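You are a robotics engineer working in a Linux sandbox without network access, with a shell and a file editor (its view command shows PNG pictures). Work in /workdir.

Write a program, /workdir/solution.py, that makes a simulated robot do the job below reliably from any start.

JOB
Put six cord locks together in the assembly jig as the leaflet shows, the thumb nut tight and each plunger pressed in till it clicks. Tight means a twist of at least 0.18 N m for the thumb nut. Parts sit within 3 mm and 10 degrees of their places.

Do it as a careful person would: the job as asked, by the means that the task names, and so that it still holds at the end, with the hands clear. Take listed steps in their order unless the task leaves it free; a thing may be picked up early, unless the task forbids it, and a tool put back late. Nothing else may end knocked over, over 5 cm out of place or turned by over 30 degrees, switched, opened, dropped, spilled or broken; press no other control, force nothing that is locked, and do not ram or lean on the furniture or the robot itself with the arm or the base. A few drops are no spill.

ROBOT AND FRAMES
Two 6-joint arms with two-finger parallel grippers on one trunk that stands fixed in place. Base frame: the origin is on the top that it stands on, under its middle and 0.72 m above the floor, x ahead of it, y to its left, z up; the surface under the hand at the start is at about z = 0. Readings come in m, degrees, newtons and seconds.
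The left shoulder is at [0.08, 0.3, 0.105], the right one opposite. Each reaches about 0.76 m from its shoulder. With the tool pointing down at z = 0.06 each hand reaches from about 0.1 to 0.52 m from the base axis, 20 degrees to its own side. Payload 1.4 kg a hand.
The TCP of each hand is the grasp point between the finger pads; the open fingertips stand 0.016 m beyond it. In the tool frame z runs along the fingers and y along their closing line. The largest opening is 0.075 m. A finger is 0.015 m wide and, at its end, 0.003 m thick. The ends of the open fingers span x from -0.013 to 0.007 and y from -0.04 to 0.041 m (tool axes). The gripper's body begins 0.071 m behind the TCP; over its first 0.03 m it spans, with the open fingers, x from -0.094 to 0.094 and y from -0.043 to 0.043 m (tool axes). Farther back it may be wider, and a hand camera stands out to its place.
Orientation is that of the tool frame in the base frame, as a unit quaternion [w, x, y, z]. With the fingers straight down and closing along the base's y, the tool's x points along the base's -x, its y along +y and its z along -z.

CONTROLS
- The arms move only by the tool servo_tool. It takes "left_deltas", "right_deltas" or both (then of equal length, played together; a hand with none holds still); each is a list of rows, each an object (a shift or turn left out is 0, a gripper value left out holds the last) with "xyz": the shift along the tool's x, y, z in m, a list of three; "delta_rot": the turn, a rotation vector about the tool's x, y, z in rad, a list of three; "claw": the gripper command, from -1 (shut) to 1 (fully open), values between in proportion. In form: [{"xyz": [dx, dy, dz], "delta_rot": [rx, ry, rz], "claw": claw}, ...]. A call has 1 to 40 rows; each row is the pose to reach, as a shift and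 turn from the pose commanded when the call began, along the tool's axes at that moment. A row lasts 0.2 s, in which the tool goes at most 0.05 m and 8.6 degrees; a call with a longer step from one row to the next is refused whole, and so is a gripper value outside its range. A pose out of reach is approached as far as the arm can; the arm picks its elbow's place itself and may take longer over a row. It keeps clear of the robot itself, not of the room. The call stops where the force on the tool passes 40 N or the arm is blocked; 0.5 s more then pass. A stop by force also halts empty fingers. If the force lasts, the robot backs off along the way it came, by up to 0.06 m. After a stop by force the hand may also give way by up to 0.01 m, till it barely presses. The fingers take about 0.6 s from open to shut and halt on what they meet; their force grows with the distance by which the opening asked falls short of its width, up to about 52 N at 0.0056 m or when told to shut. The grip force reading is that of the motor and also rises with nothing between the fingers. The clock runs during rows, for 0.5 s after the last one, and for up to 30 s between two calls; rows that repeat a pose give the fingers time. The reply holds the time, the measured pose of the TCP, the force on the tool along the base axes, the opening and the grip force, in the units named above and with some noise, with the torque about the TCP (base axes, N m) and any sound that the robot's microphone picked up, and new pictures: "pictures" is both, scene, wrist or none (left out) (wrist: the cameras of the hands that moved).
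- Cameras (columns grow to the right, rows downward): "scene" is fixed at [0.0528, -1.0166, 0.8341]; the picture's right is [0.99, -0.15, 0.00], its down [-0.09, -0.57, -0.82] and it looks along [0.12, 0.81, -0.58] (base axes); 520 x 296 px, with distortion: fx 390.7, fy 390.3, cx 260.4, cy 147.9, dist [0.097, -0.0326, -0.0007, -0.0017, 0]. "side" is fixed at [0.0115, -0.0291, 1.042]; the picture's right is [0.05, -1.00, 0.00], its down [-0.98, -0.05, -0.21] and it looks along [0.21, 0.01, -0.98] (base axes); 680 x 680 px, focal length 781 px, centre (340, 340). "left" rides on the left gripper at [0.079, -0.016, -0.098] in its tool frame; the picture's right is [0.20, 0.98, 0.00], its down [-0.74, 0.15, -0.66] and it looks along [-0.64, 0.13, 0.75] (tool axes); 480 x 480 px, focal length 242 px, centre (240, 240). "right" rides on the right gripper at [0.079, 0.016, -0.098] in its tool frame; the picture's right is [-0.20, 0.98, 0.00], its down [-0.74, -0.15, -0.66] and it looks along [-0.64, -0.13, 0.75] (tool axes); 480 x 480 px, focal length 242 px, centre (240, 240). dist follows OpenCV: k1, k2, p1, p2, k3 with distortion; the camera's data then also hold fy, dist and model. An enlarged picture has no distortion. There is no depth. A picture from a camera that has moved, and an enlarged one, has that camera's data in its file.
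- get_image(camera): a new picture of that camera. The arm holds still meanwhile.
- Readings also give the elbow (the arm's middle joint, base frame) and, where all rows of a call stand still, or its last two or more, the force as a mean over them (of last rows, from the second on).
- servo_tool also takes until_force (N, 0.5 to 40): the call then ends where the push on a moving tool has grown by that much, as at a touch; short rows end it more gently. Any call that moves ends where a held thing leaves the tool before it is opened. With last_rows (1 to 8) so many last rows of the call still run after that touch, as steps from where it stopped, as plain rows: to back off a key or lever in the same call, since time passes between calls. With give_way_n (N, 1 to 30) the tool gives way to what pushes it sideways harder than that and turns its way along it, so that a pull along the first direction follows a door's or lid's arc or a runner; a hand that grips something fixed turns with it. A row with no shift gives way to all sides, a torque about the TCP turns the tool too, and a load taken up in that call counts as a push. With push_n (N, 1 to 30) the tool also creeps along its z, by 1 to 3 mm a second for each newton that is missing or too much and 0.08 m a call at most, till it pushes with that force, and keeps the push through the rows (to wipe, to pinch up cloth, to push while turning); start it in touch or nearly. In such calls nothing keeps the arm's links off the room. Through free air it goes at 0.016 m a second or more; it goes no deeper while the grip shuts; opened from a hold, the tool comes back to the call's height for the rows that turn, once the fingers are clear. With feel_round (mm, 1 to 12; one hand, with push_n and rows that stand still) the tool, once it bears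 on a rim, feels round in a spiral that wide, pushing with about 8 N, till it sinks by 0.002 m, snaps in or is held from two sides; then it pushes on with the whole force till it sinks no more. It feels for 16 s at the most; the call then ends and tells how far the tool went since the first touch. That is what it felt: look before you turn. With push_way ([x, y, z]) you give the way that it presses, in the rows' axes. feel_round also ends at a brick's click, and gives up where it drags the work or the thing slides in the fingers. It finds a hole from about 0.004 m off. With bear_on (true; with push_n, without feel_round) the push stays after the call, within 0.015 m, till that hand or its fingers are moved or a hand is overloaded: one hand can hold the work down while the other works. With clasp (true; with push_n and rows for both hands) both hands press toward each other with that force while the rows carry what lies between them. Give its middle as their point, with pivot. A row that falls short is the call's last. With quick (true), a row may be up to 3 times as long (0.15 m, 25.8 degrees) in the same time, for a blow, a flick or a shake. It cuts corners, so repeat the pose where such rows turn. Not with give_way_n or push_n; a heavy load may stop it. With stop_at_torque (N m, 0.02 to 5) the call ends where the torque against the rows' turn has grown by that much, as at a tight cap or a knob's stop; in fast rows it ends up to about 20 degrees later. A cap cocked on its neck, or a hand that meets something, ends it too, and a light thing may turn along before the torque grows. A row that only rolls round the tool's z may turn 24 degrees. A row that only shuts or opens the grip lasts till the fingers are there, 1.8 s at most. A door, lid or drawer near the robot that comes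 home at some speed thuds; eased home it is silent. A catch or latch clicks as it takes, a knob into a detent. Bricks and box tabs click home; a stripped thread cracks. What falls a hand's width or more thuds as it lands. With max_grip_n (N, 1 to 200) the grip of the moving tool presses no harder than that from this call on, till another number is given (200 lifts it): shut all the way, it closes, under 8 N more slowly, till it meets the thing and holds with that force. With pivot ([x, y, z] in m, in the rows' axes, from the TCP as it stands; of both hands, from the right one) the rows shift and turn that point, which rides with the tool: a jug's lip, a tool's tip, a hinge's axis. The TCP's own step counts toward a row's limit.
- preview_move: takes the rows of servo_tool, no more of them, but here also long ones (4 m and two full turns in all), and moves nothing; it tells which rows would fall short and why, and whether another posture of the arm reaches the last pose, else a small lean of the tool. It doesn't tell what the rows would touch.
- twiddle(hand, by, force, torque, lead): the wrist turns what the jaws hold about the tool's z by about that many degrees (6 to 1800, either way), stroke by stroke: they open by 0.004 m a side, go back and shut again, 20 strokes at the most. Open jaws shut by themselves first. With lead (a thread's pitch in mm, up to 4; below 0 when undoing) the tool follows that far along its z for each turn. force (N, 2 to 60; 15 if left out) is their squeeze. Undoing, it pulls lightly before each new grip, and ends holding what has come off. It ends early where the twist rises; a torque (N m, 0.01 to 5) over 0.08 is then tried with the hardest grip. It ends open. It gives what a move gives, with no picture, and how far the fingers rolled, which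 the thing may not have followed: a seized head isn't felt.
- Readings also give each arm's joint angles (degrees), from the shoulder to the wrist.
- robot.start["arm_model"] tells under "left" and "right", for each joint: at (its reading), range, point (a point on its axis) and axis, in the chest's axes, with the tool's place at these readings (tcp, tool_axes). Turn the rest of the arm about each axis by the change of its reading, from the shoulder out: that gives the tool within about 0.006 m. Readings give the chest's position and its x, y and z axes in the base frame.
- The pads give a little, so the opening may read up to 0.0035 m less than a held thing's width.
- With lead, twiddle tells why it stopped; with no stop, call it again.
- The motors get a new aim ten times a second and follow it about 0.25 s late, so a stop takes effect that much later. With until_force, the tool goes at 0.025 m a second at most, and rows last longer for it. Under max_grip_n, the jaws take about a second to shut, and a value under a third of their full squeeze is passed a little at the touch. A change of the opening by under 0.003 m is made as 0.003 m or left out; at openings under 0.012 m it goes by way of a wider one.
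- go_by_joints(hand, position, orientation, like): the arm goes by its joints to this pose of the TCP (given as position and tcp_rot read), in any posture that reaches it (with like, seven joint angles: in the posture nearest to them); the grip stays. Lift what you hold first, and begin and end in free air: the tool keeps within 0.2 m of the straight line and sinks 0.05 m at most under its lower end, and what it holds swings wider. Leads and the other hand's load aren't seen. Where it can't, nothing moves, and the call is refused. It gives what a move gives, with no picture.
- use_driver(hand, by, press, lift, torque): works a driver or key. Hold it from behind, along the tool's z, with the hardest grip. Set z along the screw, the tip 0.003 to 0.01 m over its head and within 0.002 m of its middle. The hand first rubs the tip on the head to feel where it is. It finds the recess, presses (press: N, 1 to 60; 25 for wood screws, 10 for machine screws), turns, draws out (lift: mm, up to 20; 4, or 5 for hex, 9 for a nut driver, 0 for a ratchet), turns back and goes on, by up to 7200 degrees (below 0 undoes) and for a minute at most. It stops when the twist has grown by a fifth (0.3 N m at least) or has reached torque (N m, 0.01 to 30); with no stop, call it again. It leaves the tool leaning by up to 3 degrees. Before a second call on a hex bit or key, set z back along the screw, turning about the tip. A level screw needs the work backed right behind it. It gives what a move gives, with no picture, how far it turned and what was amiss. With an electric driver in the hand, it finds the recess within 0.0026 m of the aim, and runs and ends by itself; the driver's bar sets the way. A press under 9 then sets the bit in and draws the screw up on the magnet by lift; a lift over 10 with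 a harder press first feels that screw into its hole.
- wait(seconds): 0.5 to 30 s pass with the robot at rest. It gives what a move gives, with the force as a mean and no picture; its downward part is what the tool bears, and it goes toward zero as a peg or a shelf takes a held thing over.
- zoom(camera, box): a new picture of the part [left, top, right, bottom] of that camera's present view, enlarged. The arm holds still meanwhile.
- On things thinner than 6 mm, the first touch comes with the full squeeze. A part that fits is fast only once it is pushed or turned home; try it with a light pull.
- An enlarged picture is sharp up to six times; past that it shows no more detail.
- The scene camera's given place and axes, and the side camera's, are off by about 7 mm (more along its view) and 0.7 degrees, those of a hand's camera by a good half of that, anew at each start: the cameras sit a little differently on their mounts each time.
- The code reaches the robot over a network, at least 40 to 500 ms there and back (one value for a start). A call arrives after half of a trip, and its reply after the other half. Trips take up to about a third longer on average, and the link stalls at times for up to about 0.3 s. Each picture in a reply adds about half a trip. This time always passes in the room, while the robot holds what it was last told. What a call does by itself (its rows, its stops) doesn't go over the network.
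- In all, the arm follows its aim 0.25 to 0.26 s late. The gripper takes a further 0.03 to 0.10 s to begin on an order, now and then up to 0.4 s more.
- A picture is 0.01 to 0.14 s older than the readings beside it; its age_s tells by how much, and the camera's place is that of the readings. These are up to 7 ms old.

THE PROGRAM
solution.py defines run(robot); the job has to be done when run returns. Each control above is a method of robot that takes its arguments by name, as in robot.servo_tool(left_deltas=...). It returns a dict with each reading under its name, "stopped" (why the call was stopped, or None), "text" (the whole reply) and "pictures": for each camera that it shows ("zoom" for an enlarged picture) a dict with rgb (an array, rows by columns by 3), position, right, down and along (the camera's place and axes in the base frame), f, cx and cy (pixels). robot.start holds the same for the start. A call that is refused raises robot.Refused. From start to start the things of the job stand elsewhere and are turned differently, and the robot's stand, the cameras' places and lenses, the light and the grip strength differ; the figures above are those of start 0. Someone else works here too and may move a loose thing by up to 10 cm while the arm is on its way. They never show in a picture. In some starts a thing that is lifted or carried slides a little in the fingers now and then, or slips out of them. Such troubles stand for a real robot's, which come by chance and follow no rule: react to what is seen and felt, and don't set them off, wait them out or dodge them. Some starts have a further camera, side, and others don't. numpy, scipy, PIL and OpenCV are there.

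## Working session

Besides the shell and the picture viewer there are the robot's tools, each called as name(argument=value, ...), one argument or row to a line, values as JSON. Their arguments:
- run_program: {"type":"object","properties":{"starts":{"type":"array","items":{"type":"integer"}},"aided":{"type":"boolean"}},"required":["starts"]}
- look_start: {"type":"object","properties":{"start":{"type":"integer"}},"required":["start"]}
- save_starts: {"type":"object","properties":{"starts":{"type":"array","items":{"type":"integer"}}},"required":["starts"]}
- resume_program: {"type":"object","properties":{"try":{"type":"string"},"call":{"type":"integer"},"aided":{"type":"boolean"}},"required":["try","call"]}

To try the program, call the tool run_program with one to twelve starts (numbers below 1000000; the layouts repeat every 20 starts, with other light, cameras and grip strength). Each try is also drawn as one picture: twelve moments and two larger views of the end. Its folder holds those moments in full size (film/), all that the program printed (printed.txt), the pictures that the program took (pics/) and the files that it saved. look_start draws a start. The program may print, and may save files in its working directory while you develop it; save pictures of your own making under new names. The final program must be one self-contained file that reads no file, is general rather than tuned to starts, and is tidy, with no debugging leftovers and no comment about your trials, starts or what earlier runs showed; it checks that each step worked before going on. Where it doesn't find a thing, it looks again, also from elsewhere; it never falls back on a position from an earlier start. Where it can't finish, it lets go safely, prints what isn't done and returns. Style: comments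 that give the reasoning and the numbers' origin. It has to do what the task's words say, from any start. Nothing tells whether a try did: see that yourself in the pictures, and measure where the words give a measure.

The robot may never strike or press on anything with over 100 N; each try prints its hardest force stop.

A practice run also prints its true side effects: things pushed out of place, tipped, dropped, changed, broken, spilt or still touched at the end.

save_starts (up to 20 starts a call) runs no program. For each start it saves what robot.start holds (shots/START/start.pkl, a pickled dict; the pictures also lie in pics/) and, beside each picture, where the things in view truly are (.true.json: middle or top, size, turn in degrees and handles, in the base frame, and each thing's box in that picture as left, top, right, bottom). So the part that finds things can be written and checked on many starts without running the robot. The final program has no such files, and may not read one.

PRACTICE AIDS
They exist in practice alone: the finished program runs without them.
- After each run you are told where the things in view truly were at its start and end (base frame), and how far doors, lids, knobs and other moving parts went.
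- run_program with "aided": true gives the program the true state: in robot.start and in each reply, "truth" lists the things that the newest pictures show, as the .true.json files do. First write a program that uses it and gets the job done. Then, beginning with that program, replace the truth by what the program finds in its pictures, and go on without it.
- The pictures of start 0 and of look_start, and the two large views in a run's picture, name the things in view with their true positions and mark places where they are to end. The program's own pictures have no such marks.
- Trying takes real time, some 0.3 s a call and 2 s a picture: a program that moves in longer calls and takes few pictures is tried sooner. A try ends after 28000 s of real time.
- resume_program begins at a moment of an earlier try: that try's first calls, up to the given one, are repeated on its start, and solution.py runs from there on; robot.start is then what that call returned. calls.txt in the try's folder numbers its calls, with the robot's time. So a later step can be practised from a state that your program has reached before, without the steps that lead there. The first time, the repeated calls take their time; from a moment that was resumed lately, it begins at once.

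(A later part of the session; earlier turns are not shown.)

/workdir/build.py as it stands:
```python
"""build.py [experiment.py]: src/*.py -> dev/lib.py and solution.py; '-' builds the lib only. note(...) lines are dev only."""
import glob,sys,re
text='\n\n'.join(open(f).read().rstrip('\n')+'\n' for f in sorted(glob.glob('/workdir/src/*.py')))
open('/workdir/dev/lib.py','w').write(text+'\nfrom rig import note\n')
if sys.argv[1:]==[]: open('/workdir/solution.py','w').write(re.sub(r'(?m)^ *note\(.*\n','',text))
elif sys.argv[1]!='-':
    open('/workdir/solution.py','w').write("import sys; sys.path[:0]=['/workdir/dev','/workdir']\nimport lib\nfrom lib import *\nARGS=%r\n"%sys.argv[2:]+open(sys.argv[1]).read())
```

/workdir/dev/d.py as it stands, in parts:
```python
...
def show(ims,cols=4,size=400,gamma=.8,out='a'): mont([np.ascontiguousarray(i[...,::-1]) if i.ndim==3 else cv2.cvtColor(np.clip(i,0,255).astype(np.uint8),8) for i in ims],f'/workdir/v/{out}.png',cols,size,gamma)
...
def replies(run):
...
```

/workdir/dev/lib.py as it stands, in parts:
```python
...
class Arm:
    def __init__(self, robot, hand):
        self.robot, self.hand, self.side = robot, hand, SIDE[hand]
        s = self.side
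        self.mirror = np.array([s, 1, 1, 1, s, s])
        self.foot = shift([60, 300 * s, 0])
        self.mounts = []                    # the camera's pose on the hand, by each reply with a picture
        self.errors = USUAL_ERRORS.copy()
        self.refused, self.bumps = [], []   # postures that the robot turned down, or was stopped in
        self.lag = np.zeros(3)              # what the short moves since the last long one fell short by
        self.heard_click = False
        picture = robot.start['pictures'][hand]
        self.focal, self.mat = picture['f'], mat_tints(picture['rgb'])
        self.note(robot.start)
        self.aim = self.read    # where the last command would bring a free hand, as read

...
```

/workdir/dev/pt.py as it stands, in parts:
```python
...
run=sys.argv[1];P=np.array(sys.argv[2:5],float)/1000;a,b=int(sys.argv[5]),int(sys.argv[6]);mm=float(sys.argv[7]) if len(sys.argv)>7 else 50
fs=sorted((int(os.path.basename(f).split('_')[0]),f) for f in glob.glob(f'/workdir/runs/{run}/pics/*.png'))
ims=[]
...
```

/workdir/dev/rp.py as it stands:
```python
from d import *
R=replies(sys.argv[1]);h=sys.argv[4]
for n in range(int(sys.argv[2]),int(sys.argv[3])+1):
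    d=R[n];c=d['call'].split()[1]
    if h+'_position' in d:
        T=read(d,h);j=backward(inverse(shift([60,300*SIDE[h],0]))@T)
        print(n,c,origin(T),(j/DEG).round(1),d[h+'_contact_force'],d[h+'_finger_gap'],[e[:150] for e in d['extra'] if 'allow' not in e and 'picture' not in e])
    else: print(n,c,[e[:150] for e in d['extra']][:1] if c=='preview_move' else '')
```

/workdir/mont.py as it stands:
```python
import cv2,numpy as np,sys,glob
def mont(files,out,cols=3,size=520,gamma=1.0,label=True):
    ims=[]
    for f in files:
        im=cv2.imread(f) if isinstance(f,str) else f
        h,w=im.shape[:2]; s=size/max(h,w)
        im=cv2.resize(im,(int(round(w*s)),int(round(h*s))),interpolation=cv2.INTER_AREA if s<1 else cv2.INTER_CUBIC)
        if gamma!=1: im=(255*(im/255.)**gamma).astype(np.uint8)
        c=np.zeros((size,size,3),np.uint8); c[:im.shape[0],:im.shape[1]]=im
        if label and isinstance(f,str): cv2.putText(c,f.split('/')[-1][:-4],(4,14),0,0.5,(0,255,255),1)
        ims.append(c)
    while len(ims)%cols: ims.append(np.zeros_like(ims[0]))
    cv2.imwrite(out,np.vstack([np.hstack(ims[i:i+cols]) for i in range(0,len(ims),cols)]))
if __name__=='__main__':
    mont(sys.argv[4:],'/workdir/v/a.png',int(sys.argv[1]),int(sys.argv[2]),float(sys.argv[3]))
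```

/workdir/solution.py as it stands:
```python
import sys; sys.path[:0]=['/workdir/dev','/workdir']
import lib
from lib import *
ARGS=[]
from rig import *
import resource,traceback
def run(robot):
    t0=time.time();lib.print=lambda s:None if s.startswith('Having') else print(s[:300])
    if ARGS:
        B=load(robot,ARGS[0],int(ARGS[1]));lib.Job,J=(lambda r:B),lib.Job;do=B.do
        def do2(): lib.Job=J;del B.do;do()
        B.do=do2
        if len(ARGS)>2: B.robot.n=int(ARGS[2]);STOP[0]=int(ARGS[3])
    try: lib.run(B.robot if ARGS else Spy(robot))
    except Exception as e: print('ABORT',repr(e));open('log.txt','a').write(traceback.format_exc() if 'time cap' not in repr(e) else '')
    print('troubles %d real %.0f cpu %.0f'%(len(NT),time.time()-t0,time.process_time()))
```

run_program(
  starts=[7094,800003,7045,7054,7006,7053,7039,7004,7095,7071,8,900016],
)

```text
start 7094: the program ran to its end; ended at 2345 s after 1466 calls; force stops 0; side effects: none; picture: runs/065_start7094/film.png
truly, at the start (base frame, m): keeper bar middle [0.438, 0.184, 0.006], turned -89.0 degrees; cord lock ball middle [0.49, 0.199, 0.01], turned 130.0 degrees; cord lock ball middle [0.387, 0.033, 0.01], turned 85.0 degrees; small spring middle [0.474, -0.097, 0.005], turned 37.0 degrees; cord lock ball middle [0.241, 0.244, 0.01], turned 178.0 degrees; cord lock ball middle [0.16, -0.01, 0.01], turned 82.0 degrees; cord lock ball middle [0.495, 0.074, 0.01], turned 149.0 degrees; cord lock ball middle [0.297, 0.259, 0.01], turned -169.0 degrees; thumb nut middle [0.134, -0.144, 0.008], turned 137.0 degrees; loose plunger middle [0.309, -0.03, 0.006], turned 162.0 degrees; loose plunger middle [0.47, -0.185, 0.006], turned -9.0 degrees; loose plunger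 middle [0.444, -0.005, 0.006], turned -149.0 degrees; loose plunger middle [0.21, -0.146, 0.006], turned -152.0 degrees; loose plunger middle [0.309, 0.048, 0.006], turned 106.0 degrees; loose plunger middle [0.198, 0.056, 0.006], turned -75.0 degrees; sample tube middle [0.377, -0.282, 0.033], turned 47.0 degrees
truly, at the end (base frame, m): keeper bar middle [0.27, 0.022, 0.024], turned 90.0 degrees; cord lock ball middle [0.27, -0.083, 0.019], turned 91.0 degrees; cord lock ball middle [0.27, 0.063, 0.019], turned 90.0 degrees; small spring middle [0.27, 0.063, 0.016], turned -10.0 degrees; cord lock ball middle [0.27, 0.095, 0.019], turned 90.0 degrees; cord lock ball middle [0.27, -0.019, 0.019], turned 89.0 degrees; cord lock ball middle [0.27, -0.051, 0.019], turned 89.0 degrees; cord lock ball middle [0.27, 0.127, 0.019], turned 90.0 degrees; thumb nut middle [0.27, 0.023, 0.038], turned -119.0 degrees; loose plunger middle [0.27, 0.095, 0.032], turned -90.0 degrees; loose plunger middle [0.27, -0.051, 0.032], turned -91.0 degrees; loose plunger middle [0.27, 0.063, 0.032], turned -90.0 degrees; loose plunger middle [0.27, -0.019, 0.032], turned 91.0 degrees; loose plunger middle [0.27, -0.083, 0.032], turned -89.0 degrees; loose plunger middle [0.27, 0.127, 0.032], turned 91.0 degrees; sample tube middle [0.245, -0.351, 0.033], turned -31.0 degrees
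All six cord locks are put together.
troubles 3 real 2841 cpu 129

start 800003: the program ran to its end; ended at 1607 s after 1253 calls; force stops 0; side effects: none; picture: runs/065_start800003/film.png
truly, at the start (base frame, m): keeper bar middle [0.44, 0.148, 0.006], turned -90.0 degrees; cord lock ball middle [0.373, 0.017, 0.01], turned -128.0 degrees; small spring middle [0.193, 0.127, 0.005], turned 90.0 degrees; cord lock ball middle [0.499, 0.163, 0.01], turned 68.0 degrees; cord lock ball middle [0.324, -0.055, 0.01], turned -90.0 degrees; small spring middle [0.185, 0.176, 0.005], turned 45.0 degrees; cord lock ball middle [0.384, 0.343, 0.01], turned -12.0 degrees; small spring middle [0.316, 0.039, 0.005], turned 45.0 degrees; cord lock ball middle [0.312, 0.079, 0.01], turned -140.0 degrees; small spring middle [0.187, -0.039, 0.005], turned -83.0 degrees; cord lock ball middle [0.231, 0.099, 0.01], turned 46.0 degrees; small spring middle [0.466, -0.178, 0.005], turned -130.0 degrees; thumb nut middle [0.134, -0.199, 0.008], turned 28.0 degrees; loose plunger middle [0.173, 0.027, 0.006], turned -79.0 degrees; loose plunger middle [0.49, -0.096, 0.006], turned 90.0 degrees; loose plunger middle [0.218, -0.082, 0.006], turned 154.0 degrees
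truly, at the end (base frame, m): keeper bar middle [0.27, 0.022, 0.024], turned 90.0 degrees; cord lock ball middle [0.27, -0.083, 0.019], turned 90.0 degrees; small spring middle [0.27, 0.128, 0.016], turned 133.0 degrees; cord lock ball middle [0.27, -0.019, 0.019], turned 88.0 degrees; cord lock ball middle [0.27, -0.05, 0.019], turned -89.0 degrees; small spring middle [0.27, 0.095, 0.016], turned -38.0 degrees; cord lock ball middle [0.27, 0.127, 0.019], turned -92.0 degrees; small spring middle [0.27, 0.064, 0.016], turned -31.0 degrees; cord lock ball middle [0.27, 0.095, 0.019], turned 88.0 degrees; small spring middle [0.27, -0.05, 0.016], turned -156.0 degrees; cord lock ball middle [0.27, 0.064, 0.019], turned -89.0 degrees; thumb nut middle [0.27, 0.023, 0.038], turned 73.0 degrees; loose plunger middle [0.27, 0.127, 0.032], turned 89.0 degrees; loose plunger middle [0.27, -0.019, 0.032], turned -92.0 degrees; loose plunger middle [0.27, -0.05, 0.032], turned 92.0 degrees; loose plunger middle [0.27, 0.064, 0.032], turned 91.0 degrees
All six cord locks are put together.
troubles 0 real 2079 cpu 118

start 7045: the program ran to its end; ended at 1828 s after 1244 calls; force stops 0; side effects: none; picture: runs/065_start7045/film.png
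truly, at the start (base frame, m): keeper bar middle [0.431, 0.219, 0.006], turned -90.0 degrees; cord lock ball middle [0.199, 0.1, 0.01], turned 65.0 degrees; cord lock ball middle [0.495, 0.066, 0.01], turned 85.0 degrees; cord lock ball middle [0.197, 0.188, 0.01], turned -75.0 degrees; cord lock ball middle [0.493, 0.161, 0.01], turned 41.0 degrees; cord lock ball middle [0.2, 0.282, 0.01], turned 54.0 degrees; cord lock ball middle [0.323, -0.029, 0.01], turned -115.0 degrees; small spring middle [0.493, -0.083, 0.005], turned 76.0 degrees; thumb nut middle [0.195, 0.047, 0.008], turned 79.0 degrees; loose plunger middle [0.284, 0.26, 0.006], turned -178.0 degrees; loose plunger middle [0.218, -0.22, 0.006], turned 140.0 degrees; loose plunger middle [0.459, -0.127, 0.006], turned 100.0 degrees; loose plunger middle [0.494, -0.19, 0.006], turned -34.0 degrees; loose plunger middle [0.496, -0.143, 0.006], turned 80.0 degrees; loose plunger middle [0.196, -0.049, 0.006], turned -107.0 degrees; sample tube middle [0.377, -0.282, 0.033], turned 47.0 degrees
truly, at the end (base frame, m): keeper bar middle [0.27, 0.023, 0.024], turned 90.0 degrees; cord lock ball middle [0.27, 0.095, 0.019], turned 88.0 degrees; cord lock ball middle [0.27, -0.05, 0.019], turned -89.0 degrees; cord lock ball middle [0.27, 0.128, 0.019], turned -91.0 degrees; cord lock ball middle [0.27, -0.083, 0.019], turned -89.0 degrees; cord lock ball middle [0.27, 0.064, 0.019], turned -90.0 degrees; cord lock ball middle [0.27, -0.018, 0.019], turned -90.0 degrees; thumb nut middle [0.27, 0.023, 0.038], turned 157.0 degrees; loose plunger middle [0.27, 0.128, 0.032], turned 89.0 degrees; loose plunger middle [0.27, 0.064, 0.032], turned 91.0 degrees; loose plunger middle [0.27, -0.083, 0.032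], turned 92.0 degrees; loose plunger middle [0.27, -0.018, 0.032], turned -90.0 degrees; loose plunger middle [0.27, -0.05, 0.032], turned -89.0 degrees; loose plunger middle [0.27, 0.095, 0.032], turned 88.0 degrees; sample tube middle [0.245, -0.351, 0.033], turned -31.0 degrees; sample tube middle [0.311, -0.351, 0.033], turned 0.0 degrees
All six cord locks are put together.
troubles 0 real 2324 cpu 121

start 7054: the program ran to its end; ended at 2236 s after 1624 calls; force stops 0; side effects: none; picture: runs/065_start7054/film.png
truly, at the start (base frame, m): keeper bar middle [0.438, 0.184, 0.006], turned -89.0 degrees; cord lock ball middle [0.49, 0.199, 0.01], turned 130.0 degrees; small spring middle [0.1, -0.053, 0.005], turned -144.0 degrees; cord lock ball middle [0.387, 0.033, 0.01], turned 85.0 degrees; small spring middle [0.474, -0.097, 0.005], turned 37.0 degrees; cord lock ball middle [0.241, 0.244, 0.01], turned 178.0 degrees; small spring middle [0.054, -0.126, 0.005], turned -53.0 degrees; cord lock ball middle [0.16, -0.01, 0.01], turned 82.0 degrees; cord lock ball middle [0.495, 0.074, 0.01], turned 149.0 degrees; cord lock ball middle [0.297, 0.259, 0.01], turned -169.0 degrees; thumb nut middle [0.134, -0.144, 0.008], turned 137.0 degrees; loose plunger middle [0.309, -0.03, 0.006], turned 162.0 degrees; loose plunger middle [0.47, -0.185, 0.006], turned -9.0 degrees; loose plunger middle [0.444, -0.005, 0.006], turned -149.0 degrees; loose plunger middle [0.21, -0.146, 0.006], turned -152.0 degrees; loose plunger middle [0.309, 0.048, 0.006], turned 106.0 degrees
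truly, at the end (base frame, m): keeper bar middle [0.27, 0.023, 0.024], turned 90.0 degrees; cord lock ball middle [0.27, -0.082, 0.019], turned 90.0 degrees; small spring middle [0.27, -0.019, 0.016], turned 109.0 degrees; cord lock ball middle [0.27, 0.064, 0.019], turned 89.0 degrees; cord lock ball middle [0.27, 0.128, 0.019], turned 89.0 degrees; small spring middle [0.27, 0.096, 0.016], turned 164.0 degrees; cord lock ball middle [0.27, -0.019, 0.019], turned 91.0 degrees; cord lock ball middle [0.27, -0.05, 0.019], turned 89.0 degrees; cord lock ball middle [0.27, 0.096, 0.019], turned 89.0 degrees; thumb nut middle [0.27, 0.023, 0.038], turned 170.0 degrees; loose plunger middle [0.27, 0.064, 0.032], turned -91.0 degrees; loose plunger middle [0.27, -0.082, 0.032], turned -88.0 degrees; loose plunger middle [0.27, -0.019, 0.032], turned 91.0 degrees; loose plunger middle [0.27, 0.096, 0.032], turned 88.0 degrees; loose plunger middle [0.27, 0.128, 0.032], turned -92.0 degrees; loose plunger middle [0.27, -0.05, 0.032], turned -89.0 degrees
All six cord locks are put together.
troubles 7 real 2783 cpu 159

start 7006: the program ran to its end; ended at 1858 s after 1174 calls; force stops 0; side effects: none; picture: runs/065_start7006/film.png
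truly, at the start (base frame, m): keeper bar middle [0.465, 0.068, 0.006], turned -87.0 degrees; cord lock ball middle [0.196, 0.295, 0.01], turned 89.0 degrees; small spring middle [0.518, -0.144, 0.005], turned -97.0 degrees; cord lock ball middle [0.355, 0.436, 0.01], turned 101.0 degrees; small spring middle [0.417, 0.196, 0.005], turned 83.0 degrees; cord lock ball middle [0.422, 0.369, 0.01], turned -98.0 degrees; small spring middle [0.348, 0.11, 0.005], turned 12.0 degrees; cord lock ball middle [0.457, 0.29, 0.01], turned 85.0 degrees; small spring middle [0.409, 0.138, 0.005], turned 174.0 degrees; cord lock ball middle [0.471, 0.247, 0.01], turned 130.0 degrees; small spring middle [0.203, 0.037, 0.005], turned 50.0 degrees; cord lock ball middle [0.432, -0.129, 0.01], turned -89.0 degrees; small spring middle [0.195, 0.003, 0.005], turned -122.0 degrees; thumb nut middle [0.154, -0.046, 0.008], turned -67.0 degrees; loose plunger middle [0.174, 0.156, 0.006], turned -90.0 degrees; loose plunger middle [0.168, -0.106, 0.006], turned 41.0 degrees
truly, at the end (base frame, m): keeper bar middle [0.27, 0.122, 0.024], turned -90.0 degrees; cord lock ball middle [0.27, 0.227, 0.019], turned 88.0 degrees; small spring middle [0.269, 0.227, 0.016], turned 16.0 degrees; cord lock ball middle [0.27, 0.049, 0.019], turned 90.0 degrees; small spring middle [0.271, 0.195, 0.016], turned -71.0 degrees; cord lock ball middle [0.27, 0.081, 0.019], turned 89.0 degrees; small spring middle [0.27, 0.081, 0.016], turned -155.0 degrees; cord lock ball middle [0.27, 0.195, 0.019], turned -90.0 degrees; small spring middle [0.27, 0.163, 0.016], turned 165.0 degrees; cord lock ball middle [0.27, 0.163, 0.019], turned 89.0 degrees; small spring middle [0.27, 0.048, 0.016], turned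 -84.0 degrees; cord lock ball middle [0.27, 0.017, 0.019], turned -90.0 degrees; small spring middle [0.271, 0.018, 0.016], turned -47.0 degrees; thumb nut middle [0.27, 0.122, 0.038], turned 168.0 degrees; loose plunger middle [0.27, 0.163, 0.032], turned 90.0 degrees; loose plunger middle [0.27, 0.017, 0.032], turned -90.0 degrees
All six cord locks are put together.
troubles 0 real 2358 cpu 105

start 7053: the program ran to its end; ended at 1847 s after 1267 calls; force stops 0; side effects: none; picture: runs/065_start7053/film.png
truly, at the start (base frame, m): keeper bar middle [0.44, 0.148, 0.006], turned -90.0 degrees; cord lock ball middle [0.394, 0.101, 0.01], turned -92.0 degrees; small spring middle [0.183, -0.137, 0.005], turned -2.0 degrees; cord lock ball middle [0.494, 0.243, 0.01], turned 100.0 degrees; small spring middle [0.437, -0.135, 0.005], turned -56.0 degrees; cord lock ball middle [0.502, 0.117, 0.01], turned -15.0 degrees; cord lock ball middle [0.171, 0.123, 0.01], turned -109.0 degrees; small spring middle [0.314, 0.177, 0.005], turned -150.0 degrees; cord lock ball middle [0.309, 0.075, 0.01], turned 176.0 degrees; small spring middle [0.427, -0.208, 0.004], turned 93.0 degrees; cord lock ball middle [0.139, -0.122, 0.01], turned -52.0 degrees; small spring middle [0.48, -0.178, 0.005], turned 63.0 degrees; thumb nut middle [0.488, -0.218, 0.008], turned -136.0 degrees; loose plunger middle [0.208, 0.283, 0.006], turned -149.0 degrees; loose plunger middle [0.503, 0.026, 0.006], turned 68.0 degrees; loose plunger middle [0.198, -0.083, 0.006], turned 64.0 degrees
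truly, at the end (base frame, m): keeper bar middle [0.27, 0.023, 0.024], turned 90.0 degrees; cord lock ball middle [0.27, -0.018, 0.019], turned -89.0 degrees; small spring middle [0.271, -0.052, 0.016], turned -16.0 degrees; cord lock ball middle [0.27, 0.128, 0.019], turned -92.0 degrees; small spring middle [0.27, -0.018, 0.016], turned 101.0 degrees; cord lock ball middle [0.27, -0.05, 0.019], turned -90.0 degrees; cord lock ball middle [0.27, 0.096, 0.019], turned -90.0 degrees; small spring middle [0.27, 0.13, 0.016], turned 46.0 degrees; cord lock ball middle [0.27, 0.064, 0.019], turned 91.0 degrees; cord lock ball middle [0.27, -0.082, 0.019], turned -90.0 degrees; small spring middle [0.271, 0.064, 0.016], turned 47.0 degrees; thumb nut middle [0.27, 0.023, 0.038], turned -167.0 degrees; loose plunger middle [0.27, 0.128, 0.032], turned 87.0 degrees; loose plunger middle [0.27, 0.064, 0.032], turned -89.0 degrees; loose plunger middle [0.27, -0.082, 0.032], turned 90.0 degrees; loose plunger middle [0.27, -0.018, 0.032], turned -88.0 degrees
All six cord locks are put together.
troubles 1 real 2340 cpu 118

start 7039: the program ran to its end; ended at 1633 s after 1225 calls; force stops 0; side effects: none; picture: runs/065_start7039/film.png
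truly, at the start (base frame, m): keeper bar middle [0.419, 0.113, 0.006], turned -92.0 degrees; cord lock ball middle [0.488, -0.126, 0.01], turned 115.0 degrees; small spring middle [0.479, 0.02, 0.005], turned -12.0 degrees; cord lock ball middle [0.159, 0.04, 0.01], turned -174.0 degrees; cord lock ball middle [0.323, -0.156, 0.01], turned -102.0 degrees; small spring middle [0.396, -0.074, 0.005], turned -110.0 degrees; cord lock ball middle [0.247, 0.223, 0.01], turned 14.0 degrees; small spring middle [0.302, -0.267, 0.005], turned 90.0 degrees; cord lock ball middle [0.268, -0.264, 0.01], turned 0.0 degrees; small spring middle [0.135, -0.152, 0.005], turned 175.0 degrees; cord lock ball middle [0.441, -0.076, 0.01], turned -111.0 degrees; small spring middle [0.329, -0.317, 0.005], turned 174.0 degrees; thumb nut middle [0.23, -0.189, 0.008], turned -105.0 degrees; loose plunger middle [0.488, -0.201, 0.006], turned -130.0 degrees; loose plunger middle [0.179, -0.326, 0.006], turned 171.0 degrees; loose plunger middle [0.31, -0.202, 0.006], turned -176.0 degrees
truly, at the end (base frame, m): keeper bar middle [0.269, -0.078, 0.024], turned -90.0 degrees; cord lock ball middle [0.27, -0.119, 0.019], turned 92.0 degrees; small spring middle [0.27, -0.004, 0.016], turned 43.0 degrees; cord lock ball middle [0.27, -0.005, 0.019], turned 92.0 degrees; cord lock ball middle [0.27, -0.151, 0.019], turned -91.0 degrees; small spring middle [0.27, -0.036, 0.016], turned -140.0 degrees; cord lock ball middle [0.27, 0.027, 0.019], turned -89.0 degrees; small spring middle [0.271, -0.182, 0.016], turned 74.0 degrees; cord lock ball middle [0.27, -0.183, 0.019], turned 90.0 degrees; small spring middle [0.27, -0.152, 0.016], turned -159.0 degrees; cord lock ball middle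 [0.27, -0.036, 0.019], turned -91.0 degrees; thumb nut middle [0.27, -0.078, 0.038], turned 27.0 degrees; loose plunger middle [0.27, -0.183, 0.032], turned -90.0 degrees; loose plunger middle [0.27, -0.005, 0.032], turned 92.0 degrees; loose plunger middle [0.27, 0.027, 0.032], turned -89.0 degrees; loose plunger middle [0.27, -0.151, 0.032], turned 88.0 degrees
All six cord locks are put together.
troubles 1 real 2150 cpu 116

start 7004: the program ran to its end; ended at 2156 s after 1417 calls; force stops 0; side effects: none; picture: runs/065_start7004/film.png
truly, at the start (base frame, m): keeper bar middle [0.44, 0.248, 0.006], turned -90.0 degrees; cord lock ball middle [0.393, 0.165, 0.01], turned 54.0 degrees; cord lock ball middle [0.334, 0.474, 0.01], turned -109.0 degrees; cord lock ball middle [0.307, 0.106, 0.01], turned 22.0 degrees; small spring middle [0.488, 0.085, 0.005], turned -123.0 degrees; cord lock ball middle [0.139, 0.371, 0.01], turned 141.0 degrees; cord lock ball middle [0.436, 0.009, 0.009], turned 88.0 degrees; small spring middle [0.499, 0.128, 0.005], turned 173.0 degrees; cord lock ball middle [0.229, 0.051, 0.01], turned -14.0 degrees; small spring middle [0.485, -0.048, 0.005], turned -88.0 degrees; thumb nut middle [0.465, -0.097, 0.008], turned 13.0 degrees; loose plunger middle [0.219, -0.059, 0.006], turned -73.0 degrees; loose plunger middle [0.165, -0.015, 0.006], turned 38.0 degrees; loose plunger middle [0.1, 0.147, 0.006], turned 109.0 degrees; loose plunger middle [0.492, 0.293, 0.006], turned -68.0 degrees; loose plunger middle [0.458, 0.072, 0.006], turned 44.0 degrees
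truly, at the end (base frame, m): keeper bar middle [0.27, 0.123, 0.024], turned 90.0 degrees; cord lock ball middle [0.27, 0.164, 0.019], turned 90.0 degrees; cord lock ball middle [0.27, 0.196, 0.019], turned 90.0 degrees; cord lock ball middle [0.27, 0.082, 0.019], turned -91.0 degrees; cord lock ball middle [0.27, 0.228, 0.019], turned -90.0 degrees; cord lock ball middle [0.27, 0.018, 0.019], turned 90.0 degrees; cord lock ball middle [0.27, 0.05, 0.019], turned -90.0 degrees; small spring middle [0.269, 0.196, 0.016], turned -136.0 degrees; thumb nut middle [0.27, 0.123, 0.038], turned 148.0 degrees; loose plunger middle [0.27, 0.05, 0.032], turned -89.0 degrees; loose plunger middle [0.27, 0.082, 0.032], turned 89.0 degrees; loose plunger middle [0.27, 0.228, 0.032], turned 90.0 degrees; loose plunger middle [0.27, 0.196, 0.032], turned 90.0 degrees; loose plunger middle [0.27, 0.164, 0.032], turned 90.0 degrees; loose plunger middle [0.27, 0.018, 0.032], turned 89.0 degrees; sample tube middle [0.245, -0.251, 0.033], turned -31.0 degrees
All six cord locks are put together.
troubles 1 real 2616 cpu 133

start 7095: the program ran to its end; ended at 1449 s after 1076 calls; force stops 0; side effects: none; picture: runs/065_start7095/film.png
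truly, at the start (base frame, m): keeper bar middle [0.39, 0.148, 0.006], turned -90.0 degrees; cord lock ball middle [0.15, 0.098, 0.01], turned 45.0 degrees; small spring middle [0.315, 0.248, 0.01], turned -121.0 degrees; cord lock ball middle [0.161, 0.034, 0.01], turned -102.0 degrees; cord lock ball middle [0.187, 0.207, 0.01], turned 101.0 degrees; small spring middle [0.45, 0.031, 0.005], turned 8.0 degrees; cord lock ball middle [0.12, 0.051, 0.01], turned 162.0 degrees; small spring middle [0.441, 0.058, 0.005], turned -57.0 degrees; cord lock ball middle [0.26, -0.069, 0.01], turned -176.0 degrees; small spring middle [0.399, -0.117, 0.005], turned 87.0 degrees; cord lock ball middle [0.09, -0.054, 0.01], turned -40.0 degrees; thumb nut middle [0.438, -0.197, 0.008], turned -133.0 degrees; loose plunger middle [0.348, 0.342, 0.006], turned -29.0 degrees; loose plunger middle [0.417, -0.024, 0.006], turned -82.0 degrees; loose plunger middle [0.227, -0.149, 0.008], turned -119.0 degrees; loose plunger middle [0.449, -0.081, 0.006], turned -65.0 degrees
truly, at the end (base frame, m): keeper bar middle [0.22, 0.022, 0.024], turned -90.0 degrees; cord lock ball middle [0.22, 0.095, 0.019], turned 89.0 degrees; cord lock ball middle [0.22, 0.063, 0.019], turned -91.0 degrees; cord lock ball middle [0.22, 0.127, 0.019], turned 89.0 degrees; small spring middle [0.22, -0.02, 0.016], turned 53.0 degrees; cord lock ball middle [0.22, -0.019, 0.019], turned -90.0 degrees; small spring middle [0.22, 0.063, 0.016], turned -11.0 degrees; cord lock ball middle [0.22, -0.083, 0.019], turned -90.0 degrees; cord lock ball middle [0.22, -0.051, 0.019], turned -92.0 degrees; thumb nut middle [0.22, 0.022, 0.038], turned -178.0 degrees; loose plunger middle [0.22, 0.095, 0.032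], turned 90.0 degrees; loose plunger middle [0.22, 0.063, 0.032], turned -90.0 degrees; loose plunger middle [0.22, 0.127, 0.032], turned -90.0 degrees; loose plunger middle [0.22, -0.019, 0.032], turned -91.0 degrees; loose plunger middle [0.22, -0.083, 0.032], turned 91.0 degrees; loose plunger middle [0.22, -0.051, 0.032], turned 88.0 degrees
All six cord locks are put together.
troubles 0 real 1969 cpu 100

start 7071: the program ran to its end; ended at 1904 s after 1410 calls; force stops 0; side effects: none; picture: runs/065_start7071/film.png
truly, at the start (base frame, m): keeper bar middle [0.44, 0.148, 0.006], turned -90.0 degrees; cord lock ball middle [0.307, 0.104, 0.01], turned 173.0 degrees; small spring middle [0.496, 0.088, 0.005], turned -96.0 degrees; cord lock ball middle [0.499, 0.267, 0.01], turned 146.0 degrees; small spring middle [0.37, 0.138, 0.01], turned -22.0 degrees; cord lock ball middle [0.328, 0.053, 0.01], turned -110.0 degrees; small spring middle [0.487, -0.171, 0.005], turned 123.0 degrees; cord lock ball middle [0.204, 0.002, 0.01], turned 157.0 degrees; small spring middle [0.498, 0.131, 0.005], turned -155.0 degrees; cord lock ball middle [0.218, 0.213, 0.01], turned 65.0 degrees; small spring middle [0.216, 0.067, 0.005], turned 68.0 degrees; cord lock ball middle [0.259, 0.282, 0.01], turned 72.0 degrees; small spring middle [0.488, 0.003, 0.005], turned -56.0 degrees; thumb nut middle [0.168, -0.086, 0.008], turned 40.0 degrees; loose plunger middle [0.09, 0.011, 0.006], turned 162.0 degrees; loose plunger middle [0.125, -0.092, 0.006], turned -95.0 degrees
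truly, at the end (base frame, m): keeper bar middle [0.27, 0.022, 0.024], turned -90.0 degrees; cord lock ball middle [0.27, 0.095, 0.019], turned 90.0 degrees; small spring middle [0.269, 0.095, 0.016], turned -41.0 degrees; cord lock ball middle [0.27, -0.083, 0.019], turned 89.0 degrees; small spring middle [0.269, 0.126, 0.016], turned 14.0 degrees; cord lock ball middle [0.27, 0.063, 0.019], turned -89.0 degrees; small spring middle [0.271, -0.083, 0.016], turned 103.0 degrees; cord lock ball middle [0.27, -0.019, 0.019], turned 92.0 degrees; small spring middle [0.27, -0.051, 0.016], turned 14.0 degrees; cord lock ball middle [0.27, -0.051, 0.019], turned -89.0 degrees; small spring middle [0.27, 0.062, 0.016], turned 140.0 degrees; small spring middle [0.271, -0.02, 0.016], turned 13.0 degrees; thumb nut middle [0.27, 0.023, 0.038], turned 98.0 degrees; loose plunger middle [0.27, 0.063, 0.032], turned -89.0 degrees; loose plunger middle [0.27, 0.127, 0.032], turned -89.0 degrees; loose plunger middle [0.27, -0.083, 0.032], turned -91.0 degrees
All six cord locks are put together.
troubles 4 real 2473 cpu 141

start 8: the program ran to its end; ended at 1894 s after 1350 calls; force stops 0; side effects: none; picture: runs/065_start8/film.png
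truly, at the start (base frame, m): keeper bar middle [0.431, 0.173, 0.006], turned -94.0 degrees; cord lock ball middle [0.288, 0.272, 0.01], turned 92.0 degrees; cord lock ball middle [0.491, 0.153, 0.01], turned -6.0 degrees; cord lock ball middle [0.352, 0.294, 0.01], turned 133.0 degrees; small spring middle [0.48, 0.044, 0.005], turned -123.0 degrees; cord lock ball middle [0.323, -0.101, 0.01], turned 74.0 degrees; small spring middle [0.497, -0.021, 0.005], turned 152.0 degrees; cord lock ball middle [0.186, -0.143, 0.01], turned 135.0 degrees; small spring middle [0.496, -0.174, 0.005], turned -9.0 degrees; cord lock ball middle [0.307, 0.09, 0.01], turned -131.0 degrees; small spring middle [0.379, 0.036, 0.005], turned -39.0 degrees; thumb nut middle [0.109, -0.139, 0.008], turned 117.0 degrees; loose plunger middle [0.298, 0.202, 0.006], turned 172.0 degrees; loose plunger middle [0.453, 0.008, 0.006], turned -166.0 degrees; loose plunger middle [0.247, -0.168, 0.006], turned -1.0 degrees; loose plunger middle [0.187, 0.035, 0.006], turned -120.0 degrees
truly, at the end (base frame, m): keeper bar middle [0.27, 0.022, 0.024], turned 90.0 degrees; cord lock ball middle [0.27, 0.127, 0.019], turned -90.0 degrees; cord lock ball middle [0.27, -0.019, 0.019], turned -89.0 degrees; cord lock ball middle [0.27, 0.095, 0.019], turned 91.0 degrees; small spring middle [0.27, 0.095, 0.016], turned 50.0 degrees; cord lock ball middle [0.27, -0.083, 0.019], turned 91.0 degrees; small spring middle [0.27, -0.051, 0.016], turned 89.0 degrees; cord lock ball middle [0.27, -0.051, 0.019], turned -91.0 degrees; small spring middle [0.27, 0.129, 0.016], turned -32.0 degrees; cord lock ball middle [0.27, 0.063, 0.019], turned 91.0 degrees; small spring middle [0.271, 0.062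, 0.016], turned -50.0 degrees; thumb nut middle [0.27, 0.022, 0.038], turned 95.0 degrees; loose plunger middle [0.27, 0.127, 0.032], turned 91.0 degrees; loose plunger middle [0.27, -0.019, 0.032], turned 91.0 degrees; loose plunger middle [0.27, -0.051, 0.032], turned 89.0 degrees; loose plunger middle [0.27, 0.095, 0.032], turned 93.0 degrees
All six cord locks are put together.
troubles 3 real 2412 cpu 128

start 900016: the program ran to its end; ended at 2123 s after 1283 calls; force stops 0; side effects: none; picture: runs/065_start900016/film.png
truly, at the start (base frame, m): keeper bar middle [0.44, 0.148, 0.006], turned -90.0 degrees; cord lock ball middle [0.312, 0.209, 0.01], turned 114.0 degrees; small spring middle [0.497, -0.193, 0.005], turned 39.0 degrees; cord lock ball middle [0.413, 0.321, 0.01], turned 140.0 degrees; small spring middle [0.447, -0.179, 0.005], turned -103.0 degrees; cord lock ball middle [0.225, 0.077, 0.01], turned -161.0 degrees; small spring middle [0.309, -0.202, 0.005], turned -97.0 degrees; cord lock ball middle [0.344, 0.021, 0.01], turned -24.0 degrees; small spring middle [0.314, -0.063, 0.005], turned 29.0 degrees; cord lock ball middle [0.451, -0.035, 0.01], turned -170.0 degrees; small spring middle [0.213, -0.153, 0.005], turned -157.0 degrees; cord lock ball middle [0.158, 0.049, 0.01], turned -89.0 degrees; small spring middle [0.282, -0.124, 0.01], turned 163.0 degrees; thumb nut middle [0.153, -0.172, 0.008], turned -83.0 degrees; loose plunger middle [0.261, 0.28, 0.006], turned 160.0 degrees; loose plunger middle [0.2, -0.042, 0.006], turned 131.0 degrees
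truly, at the end (base frame, m): keeper bar middle [0.27, 0.023, 0.024], turned 90.0 degrees; cord lock ball middle [0.27, 0.128, 0.019], turned 90.0 degrees; small spring middle [0.27, 0.128, 0.016], turned 154.0 degrees; cord lock ball middle [0.27, -0.082, 0.019], turned 89.0 degrees; small spring middle [0.27, 0.096, 0.016], turned -135.0 degrees; cord lock ball middle [0.27, 0.096, 0.019], turned -92.0 degrees; small spring middle [0.271, 0.064, 0.016], turned -133.0 degrees; cord lock ball middle [0.27, -0.018, 0.019], turned -90.0 degrees; small spring middle [0.271, -0.05, 0.016], turned 6.0 degrees; cord lock ball middle [0.27, -0.05, 0.019], turned -90.0 degrees; small spring middle [0.27, -0.018, 0.016], turned -173.0 degrees; cord lock ball middle [0.27, 0.064, 0.019], turned -89.0 degrees; small spring middle [0.27, -0.083, 0.016], turned 175.0 degrees; thumb nut middle [0.27, 0.023, 0.038], turned -26.0 degrees; loose plunger middle [0.27, 0.128, 0.032], turned 90.0 degrees; loose plunger middle [0.27, -0.082, 0.032], turned 89.0 degrees
All six cord locks are put together.
troubles 0 real 2586 cpu 126
```

```bash
cd /workdir && python3 build.py; ./tr 065; W=140 ./lg 065_start7054 0 2000 'lag\|line\|press\|stroke\|tight\|socket\|head\|measure' | grep -B7 -A1 TROUBLE | cut -c1-130 | head -90
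```

```text
== 065_start7004: 519 thumb nut isn't where it was;
== 065_start7006: 
== 065_start7039: 410 thumb nut doesn't go in;
== 065_start7045: 
== 065_start7053: 1090 fingers don't have plunger;
== 065_start7054: 471 a part has slipped out of right hand;513 thumb nut doesn't go in;540 a part has slipped out of right hand;778 a part has slipped out of right hand;1010 blocked left hand;1167 blocked left hand;1255 blocked left hand;
== 065_start7071: 519 thumb nut doesn't go in;1062 blocked right hand;1073 blocked right hand;1317 blocked right hand;
== 065_start7094: 451 thumb nut doesn't go in;493 thumb nut doesn't go in;523 thumb nut doesn't go in;
== 065_start7095: 
== 065_start8: 331 ball has slid in fingers;456 thumb nut doesn't go in;789 fingers don't have spring;
== 065_start800003: 
== 065_start900016: 
414 at [-0.24 -0.21 0.46] 1.70
419 bar 1.00 [-0.74 -0.25 -0.28 -0.23 -0.25 -0.6 ]
419 move thumb nut [133.3 -141.63 8. ] 3.03 right True [-0. -0. 1.]
423 track 0.95 0.65 [-0.57 0.53 0. ]
427 track 0.95 0.74 [0.27 0.42 0.04]
427 down [-0.43 -0.46 0.04]
471 inspect [184. -67. 0.] 0.00 ('thumb nut', ([183.07, -68.52, 8. ]), (0.0), np.float64(0.61))
471 TROUBLE a part has slipped out of the right hand
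471 move thumb nut [183.07 -68.52 8. ] 3.13 right True [-0. -0. 1.]
--
477 track 0.98 0.76 [0.41 -0.26 0.03]
480 track 0.99 0.72 [0.11 0.07 0.01]
480 down [-0.41 0.09 0.29]
484 hold 24.50 0.80 [-0.84 -0.47 -0.07] [0. -0.02 -0. ]
499 hold 24.50 0.73 [0.02 -0.01 0. ] [0. -0.03 0. ]
499 at [-1.1 -0.86 4.24] 10.50
513 inspect [185.75 -68.27 10.46] 0.00 ('thumb nut', ([182.02, -69.07, 8. ]), (0.0), np.float64(0.54))
513 TROUBLE the thumb nut doesn't go in
513 move thumb nut [182.02 -69.07 8. ] 3.82 right True [0. 0. 1.]
517 track 0.97 0.70 [1.75 2.06 -0.03]
519 track 0.98 0.74 [-0.01 0.3 -0.02]
521 track 0.98 0.76 [1.2 -0.77 0.09]
524 track 0.99 0.74 [-0.11 0.14 -0.01]
524 down [0.4 -0.28 -0.25]
539 inspect [184.93 -67.4 29.66] 0.00 ('thumb nut', ([171.06, -71.53, 8. ]), (179.0), np.float64(0.54))
540 inspect [171.06 -71.53 8. ] 0.00 ('thumb nut', ([171.03, -71.53, 8. ]), (179.0), np.float64(0.53))
540 TROUBLE a part has slipped out of the right hand
540 move thumb nut [171.03 -71.53 8. ] 36.15 right False [-0. 0. -1.]
--
758 move spring [273.78 -122.36 13. ] 17.82 right False [0. 0. 1.]
762 track 0.67 0.70 [2.09 1.8 -0.05]
764 track 0.65 0.70 [0. 0. 0.]
770 track 0.70 0.70 [1.05 -1.12 0.01]
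772 track 0.71 0.70 [0. 0. 0.]
772 down [-0.17 0.23 0.16]
778 inspect [276.86 -120.15 35.02] 5.00 ('spring', ([274.94, -119.46, 10. ]), (0.0), 0.7)
778 TROUBLE a part has slipped out of the right hand
778 move spring [274.94 -119.46 10. ] 34.90 right False [0. 0. 1.]
--
977 move plunger [130.93 106.65 10.6 ] 2.42 left True [-0. 0. 1.]
980 track 0.68 0.97 [-0.97 -0.57 0.02]
983 track 0.79 0.90 [0.47 -0.2 0.02]
983 down [-0.83 0.24 0.31]
987 hold 11.40 0.97 [0.03 0.17 -0. ] [-1.12 -0.06 1.6 ]
1005 pinch 0.00 [1.04 -0.06 0.45]
1010 inspect [130.15 107.49 14.13] 0.00 ('plunger', ([128.3 , 106.69, 10.6 ]), (0.0), np.float64(0.8))
1010 TROUBLE something is in the way of the left hand
1010 move plunger [128.3 106.69 10.6 ] 3.31 left True [-0. -0. 1.]
--
1090 track 0.68 0.98 [-0.92 -0.93 0.08]
1093 track 0.67 0.96 [-0.18 -0.35 0.03]
1102 track 0.75 0.94 [0.14 0.06 -0.01]
1102 down [0.02 0.33 -0.3 ]
1107 hold 11.40 0.97 [0.83 0. 0.06] [-0.47 -0.87 0.66]
1126 pinch 0.00 [0.84 -0.06 0.46]
1167 inspect [130. 92. 0.] 0.00 ('plunger', ([132.36, 94.88, 5.83]), (79.0), np.float64(0.78))
1167 TROUBLE something is in the way of the left hand
1167 move plunger [132.36 94.88 5.83] 30.36 left False [-0. 0.98 0.19]
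--
1223 track 0.85 0.92 [0.32 0.84 0.06]
1225 track 0.86 0.89 [-0.02 0.4 0.02]
1228 track 0.86 0.93 [0.28 -0.37 -0.02]
1228 down [-0.79 0.12 -0.51]
1233 hold 11.20 0.98 [0.98 -0.29 0.08] [-0.7 -1.55 0.59]
1251 pinch 0.00 [-0.75 -1.24 -0.77]
1255 inspect [357.01 351.27 14.94] 0.00 ('plunger', ([357.07, 351.77, 10.6 ]), (0.0), np.float64(0.83))
1255 TROUBLE something is in the way of the left hand
1255 move plunger [208.6 -143.51 6.05] 29.21 left False [-0.99 0. 0.1 ]
```

```bash
cd /workdir && ./lg 065_start7054 987 999; ./lg 065_start7054 1107 1120;  ./lg 065_start7054 1233 1246; ./lg 065_start7071 1030 1073 'track'; ./lg 065_start7071 1290 1317 track; ./lg 058_start733211 905 934 track
```

```text
987 hold 11.40 0.97 [0.03 0.17 -0. ] [-1.12 -0.06 1.6 ]
989 lag [-0.26 -0.63 -0.65]
990 lag [-0.14 -1.39 -2.09]
991 line [0.91 2.72 2.46] [0.6 -0.33 0.15]
992 lag [-0.55 -3.56 -3.74]
993 line [0.61 2.89 1.67] [0.77 -0.32 -0.01]
994 lag [-1.04 -5.05 -4.08]
995 lag [-0.81 -1.33 1.2 ]
997 lag [0.51 -0.39 -1.1 ]
999 lag [0.01 -0.4 0.11]
1107 hold 11.40 0.97 [0.83 0. 0.06] [-0.47 -0.87 0.66]
1109 lag [-0.11 -0.82 -1.12]
1110 lag [-0.14 -2.17 -2.44]
1111 line [1.19 3.36 2.35] [0.76 -0.52 0.09]
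1112 lag [-0.34 -4.9 -4.27]
1113 lag [-0.31 -1.33 1.6 ]
1117 lag [0.72 0.31 -0.71]
1120 lag [0.06 0.5 -0.2 ]
1233 hold 11.20 0.98 [0.98 -0.29 0.08] [-0.7 -1.55 0.59]
1235 lag [1.76 -1.54 -0.57]
1236 lag [2.39 -3.21 -2.54]
1237 line [-1.76 2.07 2.62] [0.44 0.29 0.13]
1238 lag [5.82 -4.66 -2.44]
1239 lag [0.89 -1.13 1.7 ]
1242 lag [0.22 0.16 -0.71]
1244 lag [-0.64 0.4 1. ]
1032 head 23.75 0.81
1036 lag [0.46 0.05 -0.53]
1037 press 0 [0.32 0.8 -1.68] 6.30 False
1038 press 3 [-0.33 0.32 -1.96] 7.00 False
1039 press 6 [-0.49 0.79 -2.32] 9.60 False
1040 press 9 [-1.09 0.27 -2.66] 8.50 False
1041 press 12 [-0.19 1.41 -2.68] 11.50 False
1042 press 15 [-0.33 0.52 -2.97] 14.60 False
1043 press 18 [-0.62 0.53 -3.26] 18.50 False
1044 press 21 [-0.53 0.72 -3.67] 17.60 False
1045 press 24 [-1.06 -0.02 -4.51] 16.70 True
1049 head 22.00 0.79
1049 move plunger [211.82 139.24 6.05] 42.71 right False [-0.99 0. 0.1 ]
1056 lag [-0. 0.25 0.14]
1058 lag [-0.69 1.47 -7.37]
1059 lag [-1.16 0.1 1.16]
1062 inspect [211.9 140.21 6.09] 0.00 ('plunger', ([211.69, 140.15, 6.05]), (84.0), np.float64(0.86))
1062 TROUBLE something is in the way of the right hand
1062 move plunger [211.69 140.15 6.05] 46.66 right False [-0.99 -0. 0.1 ]
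1067 lag [0.1 0.4 -0.23]
1069 lag [-0.07 0.48 -7.6 ]
1070 lag [-1.16 0.6 1.86]
1073 inspect [213.46 139.89 5.94] 0.00 ('plunger', ([211.32, 139.98, 6.05]), (84.0), np.float64(0.83))
1073 TROUBLE something is in the way of the right hand
1073 move plunger [69.88 8.26 6.05] 21.76 right False [-0.99 0. 0.1 ]
1290 head 23.50 0.83
1294 lag [0.49 -0.66 -0.13]
1295 press 0 [0.09 0.23 -1.65] 4.50 False
1296 press 3 [-0.4 1.28 -2.11] 7.80 False
1297 press 6 [-0.84 1.18 -2.57] 9.70 False
1298 press 9 [-1.04 0.62 -2.65] 9.20 False
1299 press 12 [-0.62 0.56 -2.72] 11.50 False
1300 press 15 [-0.7 0.52 -3.09] 14.00 False
1301 press 18 [-0.48 0.65 -3.98] 13.30 True
1305 head 22.25 0.80
1305 move plunger [211.32 139.98 6.05] 55.56 right False [-0.99 -0. 0.1 ]
1311 lag [0.27 -0.21 0.58]
1313 lag [-0.44 -0.3 -6.89]
1314 lag [-0.96 -1. 0.56]
1317 inspect [212.75 139.71 5.96] 0.00 ('plunger', ([211.31, 140.36, 6.05]), (84.0), np.float64(0.85))
1317 TROUBLE something is in the way of the right hand
1317 move plunger [211.31 140.36 6.05] 23.34 left False [-0.99 -0. 0.1 ]
906 head 23.00 0.86
910 lag [-0.25 -0.19 -0.78]
911 press 0 [0.38 1.1 -2.07] 4.80 False
912 press 3 [-0.48 0.91 -2.47] 7.00 False
913 press 6 [-0.02 1.2 -2.84] 8.20 False
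914 press 9 [-1.03 0.91 -2.85] 8.30 False
915 press 12 [-0.96 0.63 -3.15] 11.20 False
916 press 15 [-0.73 1.43 -3.67] 13.20 False
917 press 18 [-1.43 0.56 -4.59] 13.10 True
921 head 21.00 0.82
921 move plunger [213.07 138.21 6.05] 52.05 right False [-0.99 0. 0.1 ]
927 lag [0.79 0.49 0.95]
929 lag [0.27 1.28 -5.56]
930 lag [-0.38 2.41 -13.05]
931 lag [-1.47 0.06 1.38]
934 inspect [213.58 139.19 6.07] 0.00 ('plunger', ([213.39, 139.03, 6.05]), (84.0), np.float64(0.82))
934 TROUBLE something is in the way of the right hand
934 move plunger [213.39 139.03 6.05] 24.25 left False [-0.99 -0. 0.1 ]
```

```bash
cd /workdir/dev && python3 rp.py 065_start7054 986 996 left; python3 rp.py 065_start7054 1106 1113 left; python3 rp.py 065_start7071 1050 1060 right; python3 rp.py 058_start733211 925 931 right; cat pp.py
```

```text
986 servo_tool [226.2  95.2  79.3] [-56.2   6.1  18.5 -25.3  -0.5 -35.4] [-1.3  2.  -1.5] 0.0114 []
987 zoom 
988 servo_tool [272.8  97.2  79.2] [-48.8  13.1  10.4 -22.9  -1.  -41.6] [-2.9  3.1 -1.3] 0.0114 []
989 servo_tool [271.9  97.1  67.9] [-48.8  13.4  12.6 -25.4  -1.2 -41.4] [ 2.7 -3.6  2.2] 0.0114 []
990 servo_tool [271.5  97.2  66.7] [-49.1  13.4  12.9 -25.7  -0.7 -41.3] [ 2.  -2.   5.4] 0.0114 []
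991 get_image 
992 servo_tool [271.1  97.   65.9] [-49.2  13.5  13.  -25.7  -0.7 -41.3] [ 3.2 -1.7  9.9] 0.0114 []
993 get_image 
994 servo_tool [271.3  97.3  65.4] [-49.2  13.4  13.2 -26.   -0.6 -41.5] [ 1.9 -1.2 11.8] 0.0114 []
995 servo_tool [272.3  99.   86.2] [-48.4  12.1   9.9 -21.7  -1.5 -42.1] [-1.   0.2 -2.1] 0.0114 []
996 servo_tool [130.3 101.4  55.9] [-72.9  -2.8  33.  -31.1  -1.5 -17.4] [ 1.5 -1.1  0.7] 0.0114 []
1106 servo_tool [226.2  95.2  77.4] [-56.5   6.5  18.6 -25.3  -0.1 -36.1] [-1.1  0.4  0.4] 0.0114 []
1107 zoom 
1108 servo_tool [273.5  95.8  77.5] [-49.3  13.2  10.7 -23.5  -0.1 -41.8] [-1.8  2.4 -0.3] 0.0114 []
1109 servo_tool [271.7  96.2  67.9] [-49.6  13.6  12.5 -25.3  -0.2 -41.9] [ 0.8 -1.1  1.7] 0.0114 []
1110 servo_tool [271.6  96.7  66.1] [-49.9  13.6  13.  -25.8   0.5 -41.9] [1.2 0.5 7.6] 0.0114 []
1111 get_image 
1112 servo_tool [270.8  96.5  65.6] [-50.   13.4  13.3 -26.    0.5 -41.9] [ 2.1 -1.  10.8] 0.0113 []
1113 servo_tool [271.3  98.2  86. ] [-49.2  12.3   9.8 -21.5  -0.6 -42.7] [ 0.1 -1.1 -1.6] 0.0113 []
1050 servo_tool [ 266.6 -329.9  194.3] [ -8.3 -20.4  15.1 -15.    0.1   0.3] [ 1.3  1.6 -0.9] 0.0359 []
1051 preview_move ['every row is in reach']
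1052 servo_tool [ 266.3 -329.6  194.3] [ -8.1 -20.4  15.1 -15.   -0.    0.3] [1.4 0.3 1.8] 0.0259 []
1053 servo_tool [ 362.4 -121.9  172.3] [ 35.7   7.9  -4.2 -22.   -0.6  43.1] [-2.7 -1.9 -1.4] 0.0259 []
1054 servo_tool [222.7 154.8  55.5] [ 76.   40.  -22.6 -28.1  -1.5  83.4] [-0.7 -1.3  0.5] 0.0259 []
1055 zoom 
1056 servo_tool [222.7 156.   50.8] [ 76.1  40.4 -22.3 -28.8  -1.7  83. ] [-0.7 -0.1  1.5] 0.0259 []
1057 zoom 
1058 servo_tool [223.  155.3  43. ] [ 76.4  40.3 -20.1 -31.2  -2.7  82.2] [-1.   1.6 12.3] 0.0259 []
1059 servo_tool [224.4 154.8  63.8] [ 76.1  40.5 -25.3 -25.7  -2.2  82.3] [-1.4 -4.7 -1.6] 0.0259 []
1060 preview_move ['every row is in reach']
925 servo_tool [222.4 155.   55.5] [ 76.1  40.  -22.6 -28.2  -1.6  82.8] [-0.2 -0.8  1.3] 0.0241 []
926 zoom 
927 servo_tool [222.1 155.9  50.3] [ 76.1  40.4 -22.2 -28.9  -1.5  82.7] [-1.5 -3.6  0.6] 0.0241 []
928 zoom 
929 servo_tool [222.8 155.7  42.3] [ 76.4  40.6 -20.4 -31.1  -2.5  81.8] [-1.7 -0.3 12.4] 0.0239 []
930 servo_tool [222.9 155.4  40.8] [ 76.5  40.3 -19.5 -32.   -2.8  81.8] [-6.9 -2.8 21. ] 0.0238 []
931 servo_tool [224.6 155.   61.4] [ 75.8  40.3 -24.4 -26.5  -1.5  82.7] [-2.1 -4.9 -2.1] 0.0241 []
from d import *
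import os
run,a,b=sys.argv[1],int(sys.argv[2]),int(sys.argv[3]);kind=sys.argv[4] if len(sys.argv)>4 else 'zoom'
cols=int(sys.argv[5]) if len(sys.argv)>5 else 8;size=int(sys.argv[6]) if len(sys.argv)>6 else 200
fs=sorted((int(os.path.basename(f).split('_')[0]),f) for f in glob.glob(f'/workdir/runs/{run}/pics/*_{kind}*.png'))
ims=[]
for n,f in fs:
    if a<=n<=b:
        im=cv2.imread(f)[...,::-1].copy();cv2.putText(im,str(n),(3,44),0,1.6,(255,255,0),3);ims.append(im)
print(len(ims));show(ims,cols,size)
```

```bash
cd /workdir/dev && cat > pc.py <<'E'
"""pc.py RUN n1,n2 [cols size]: pictures by call number"""
from d import *
import os
ims=[]
for spec in sys.argv[1].split(';'):
    run,ns=spec.split(':')
    calls=[int(l.split()[0]) for l in open(f'/workdir/runs/{run}/replies.txt') if l.split()[1] in('zoom','get_image') or "'pictures'" in l]
    fs=sorted((int(os.path.basename(f).split('_')[0]),f) for f in glob.glob(f'/workdir/runs/{run}/pics/*.png'));fs=[f for n,f in fs if n]
    for n in ns.split(','):
        im=cv2.imread(fs[calls.index(int(n))])[...,::-1].copy();cv2.putText(im,n,(3,34),0,1.2,(255,255,0),2);ims.append(im)
show(ims,int(sys.argv[2]),int(sys.argv[3]))
E
python3 pc.py '065_start7054:987,991,993;065_start7071:1055,1057;058_start733211:928' 3 480; grep -n 'head\|socket' ../runs/065_start7054/log.txt | awk -F'[: ]' '$2>940 && $2<1135'
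```

```text
577:954 socket 0.19
613:1002 head 18.00 0.09
638:1040 head 22.00 0.86
649:1056 head 21.00 0.81
685:1123 head 18.00 0.11
```

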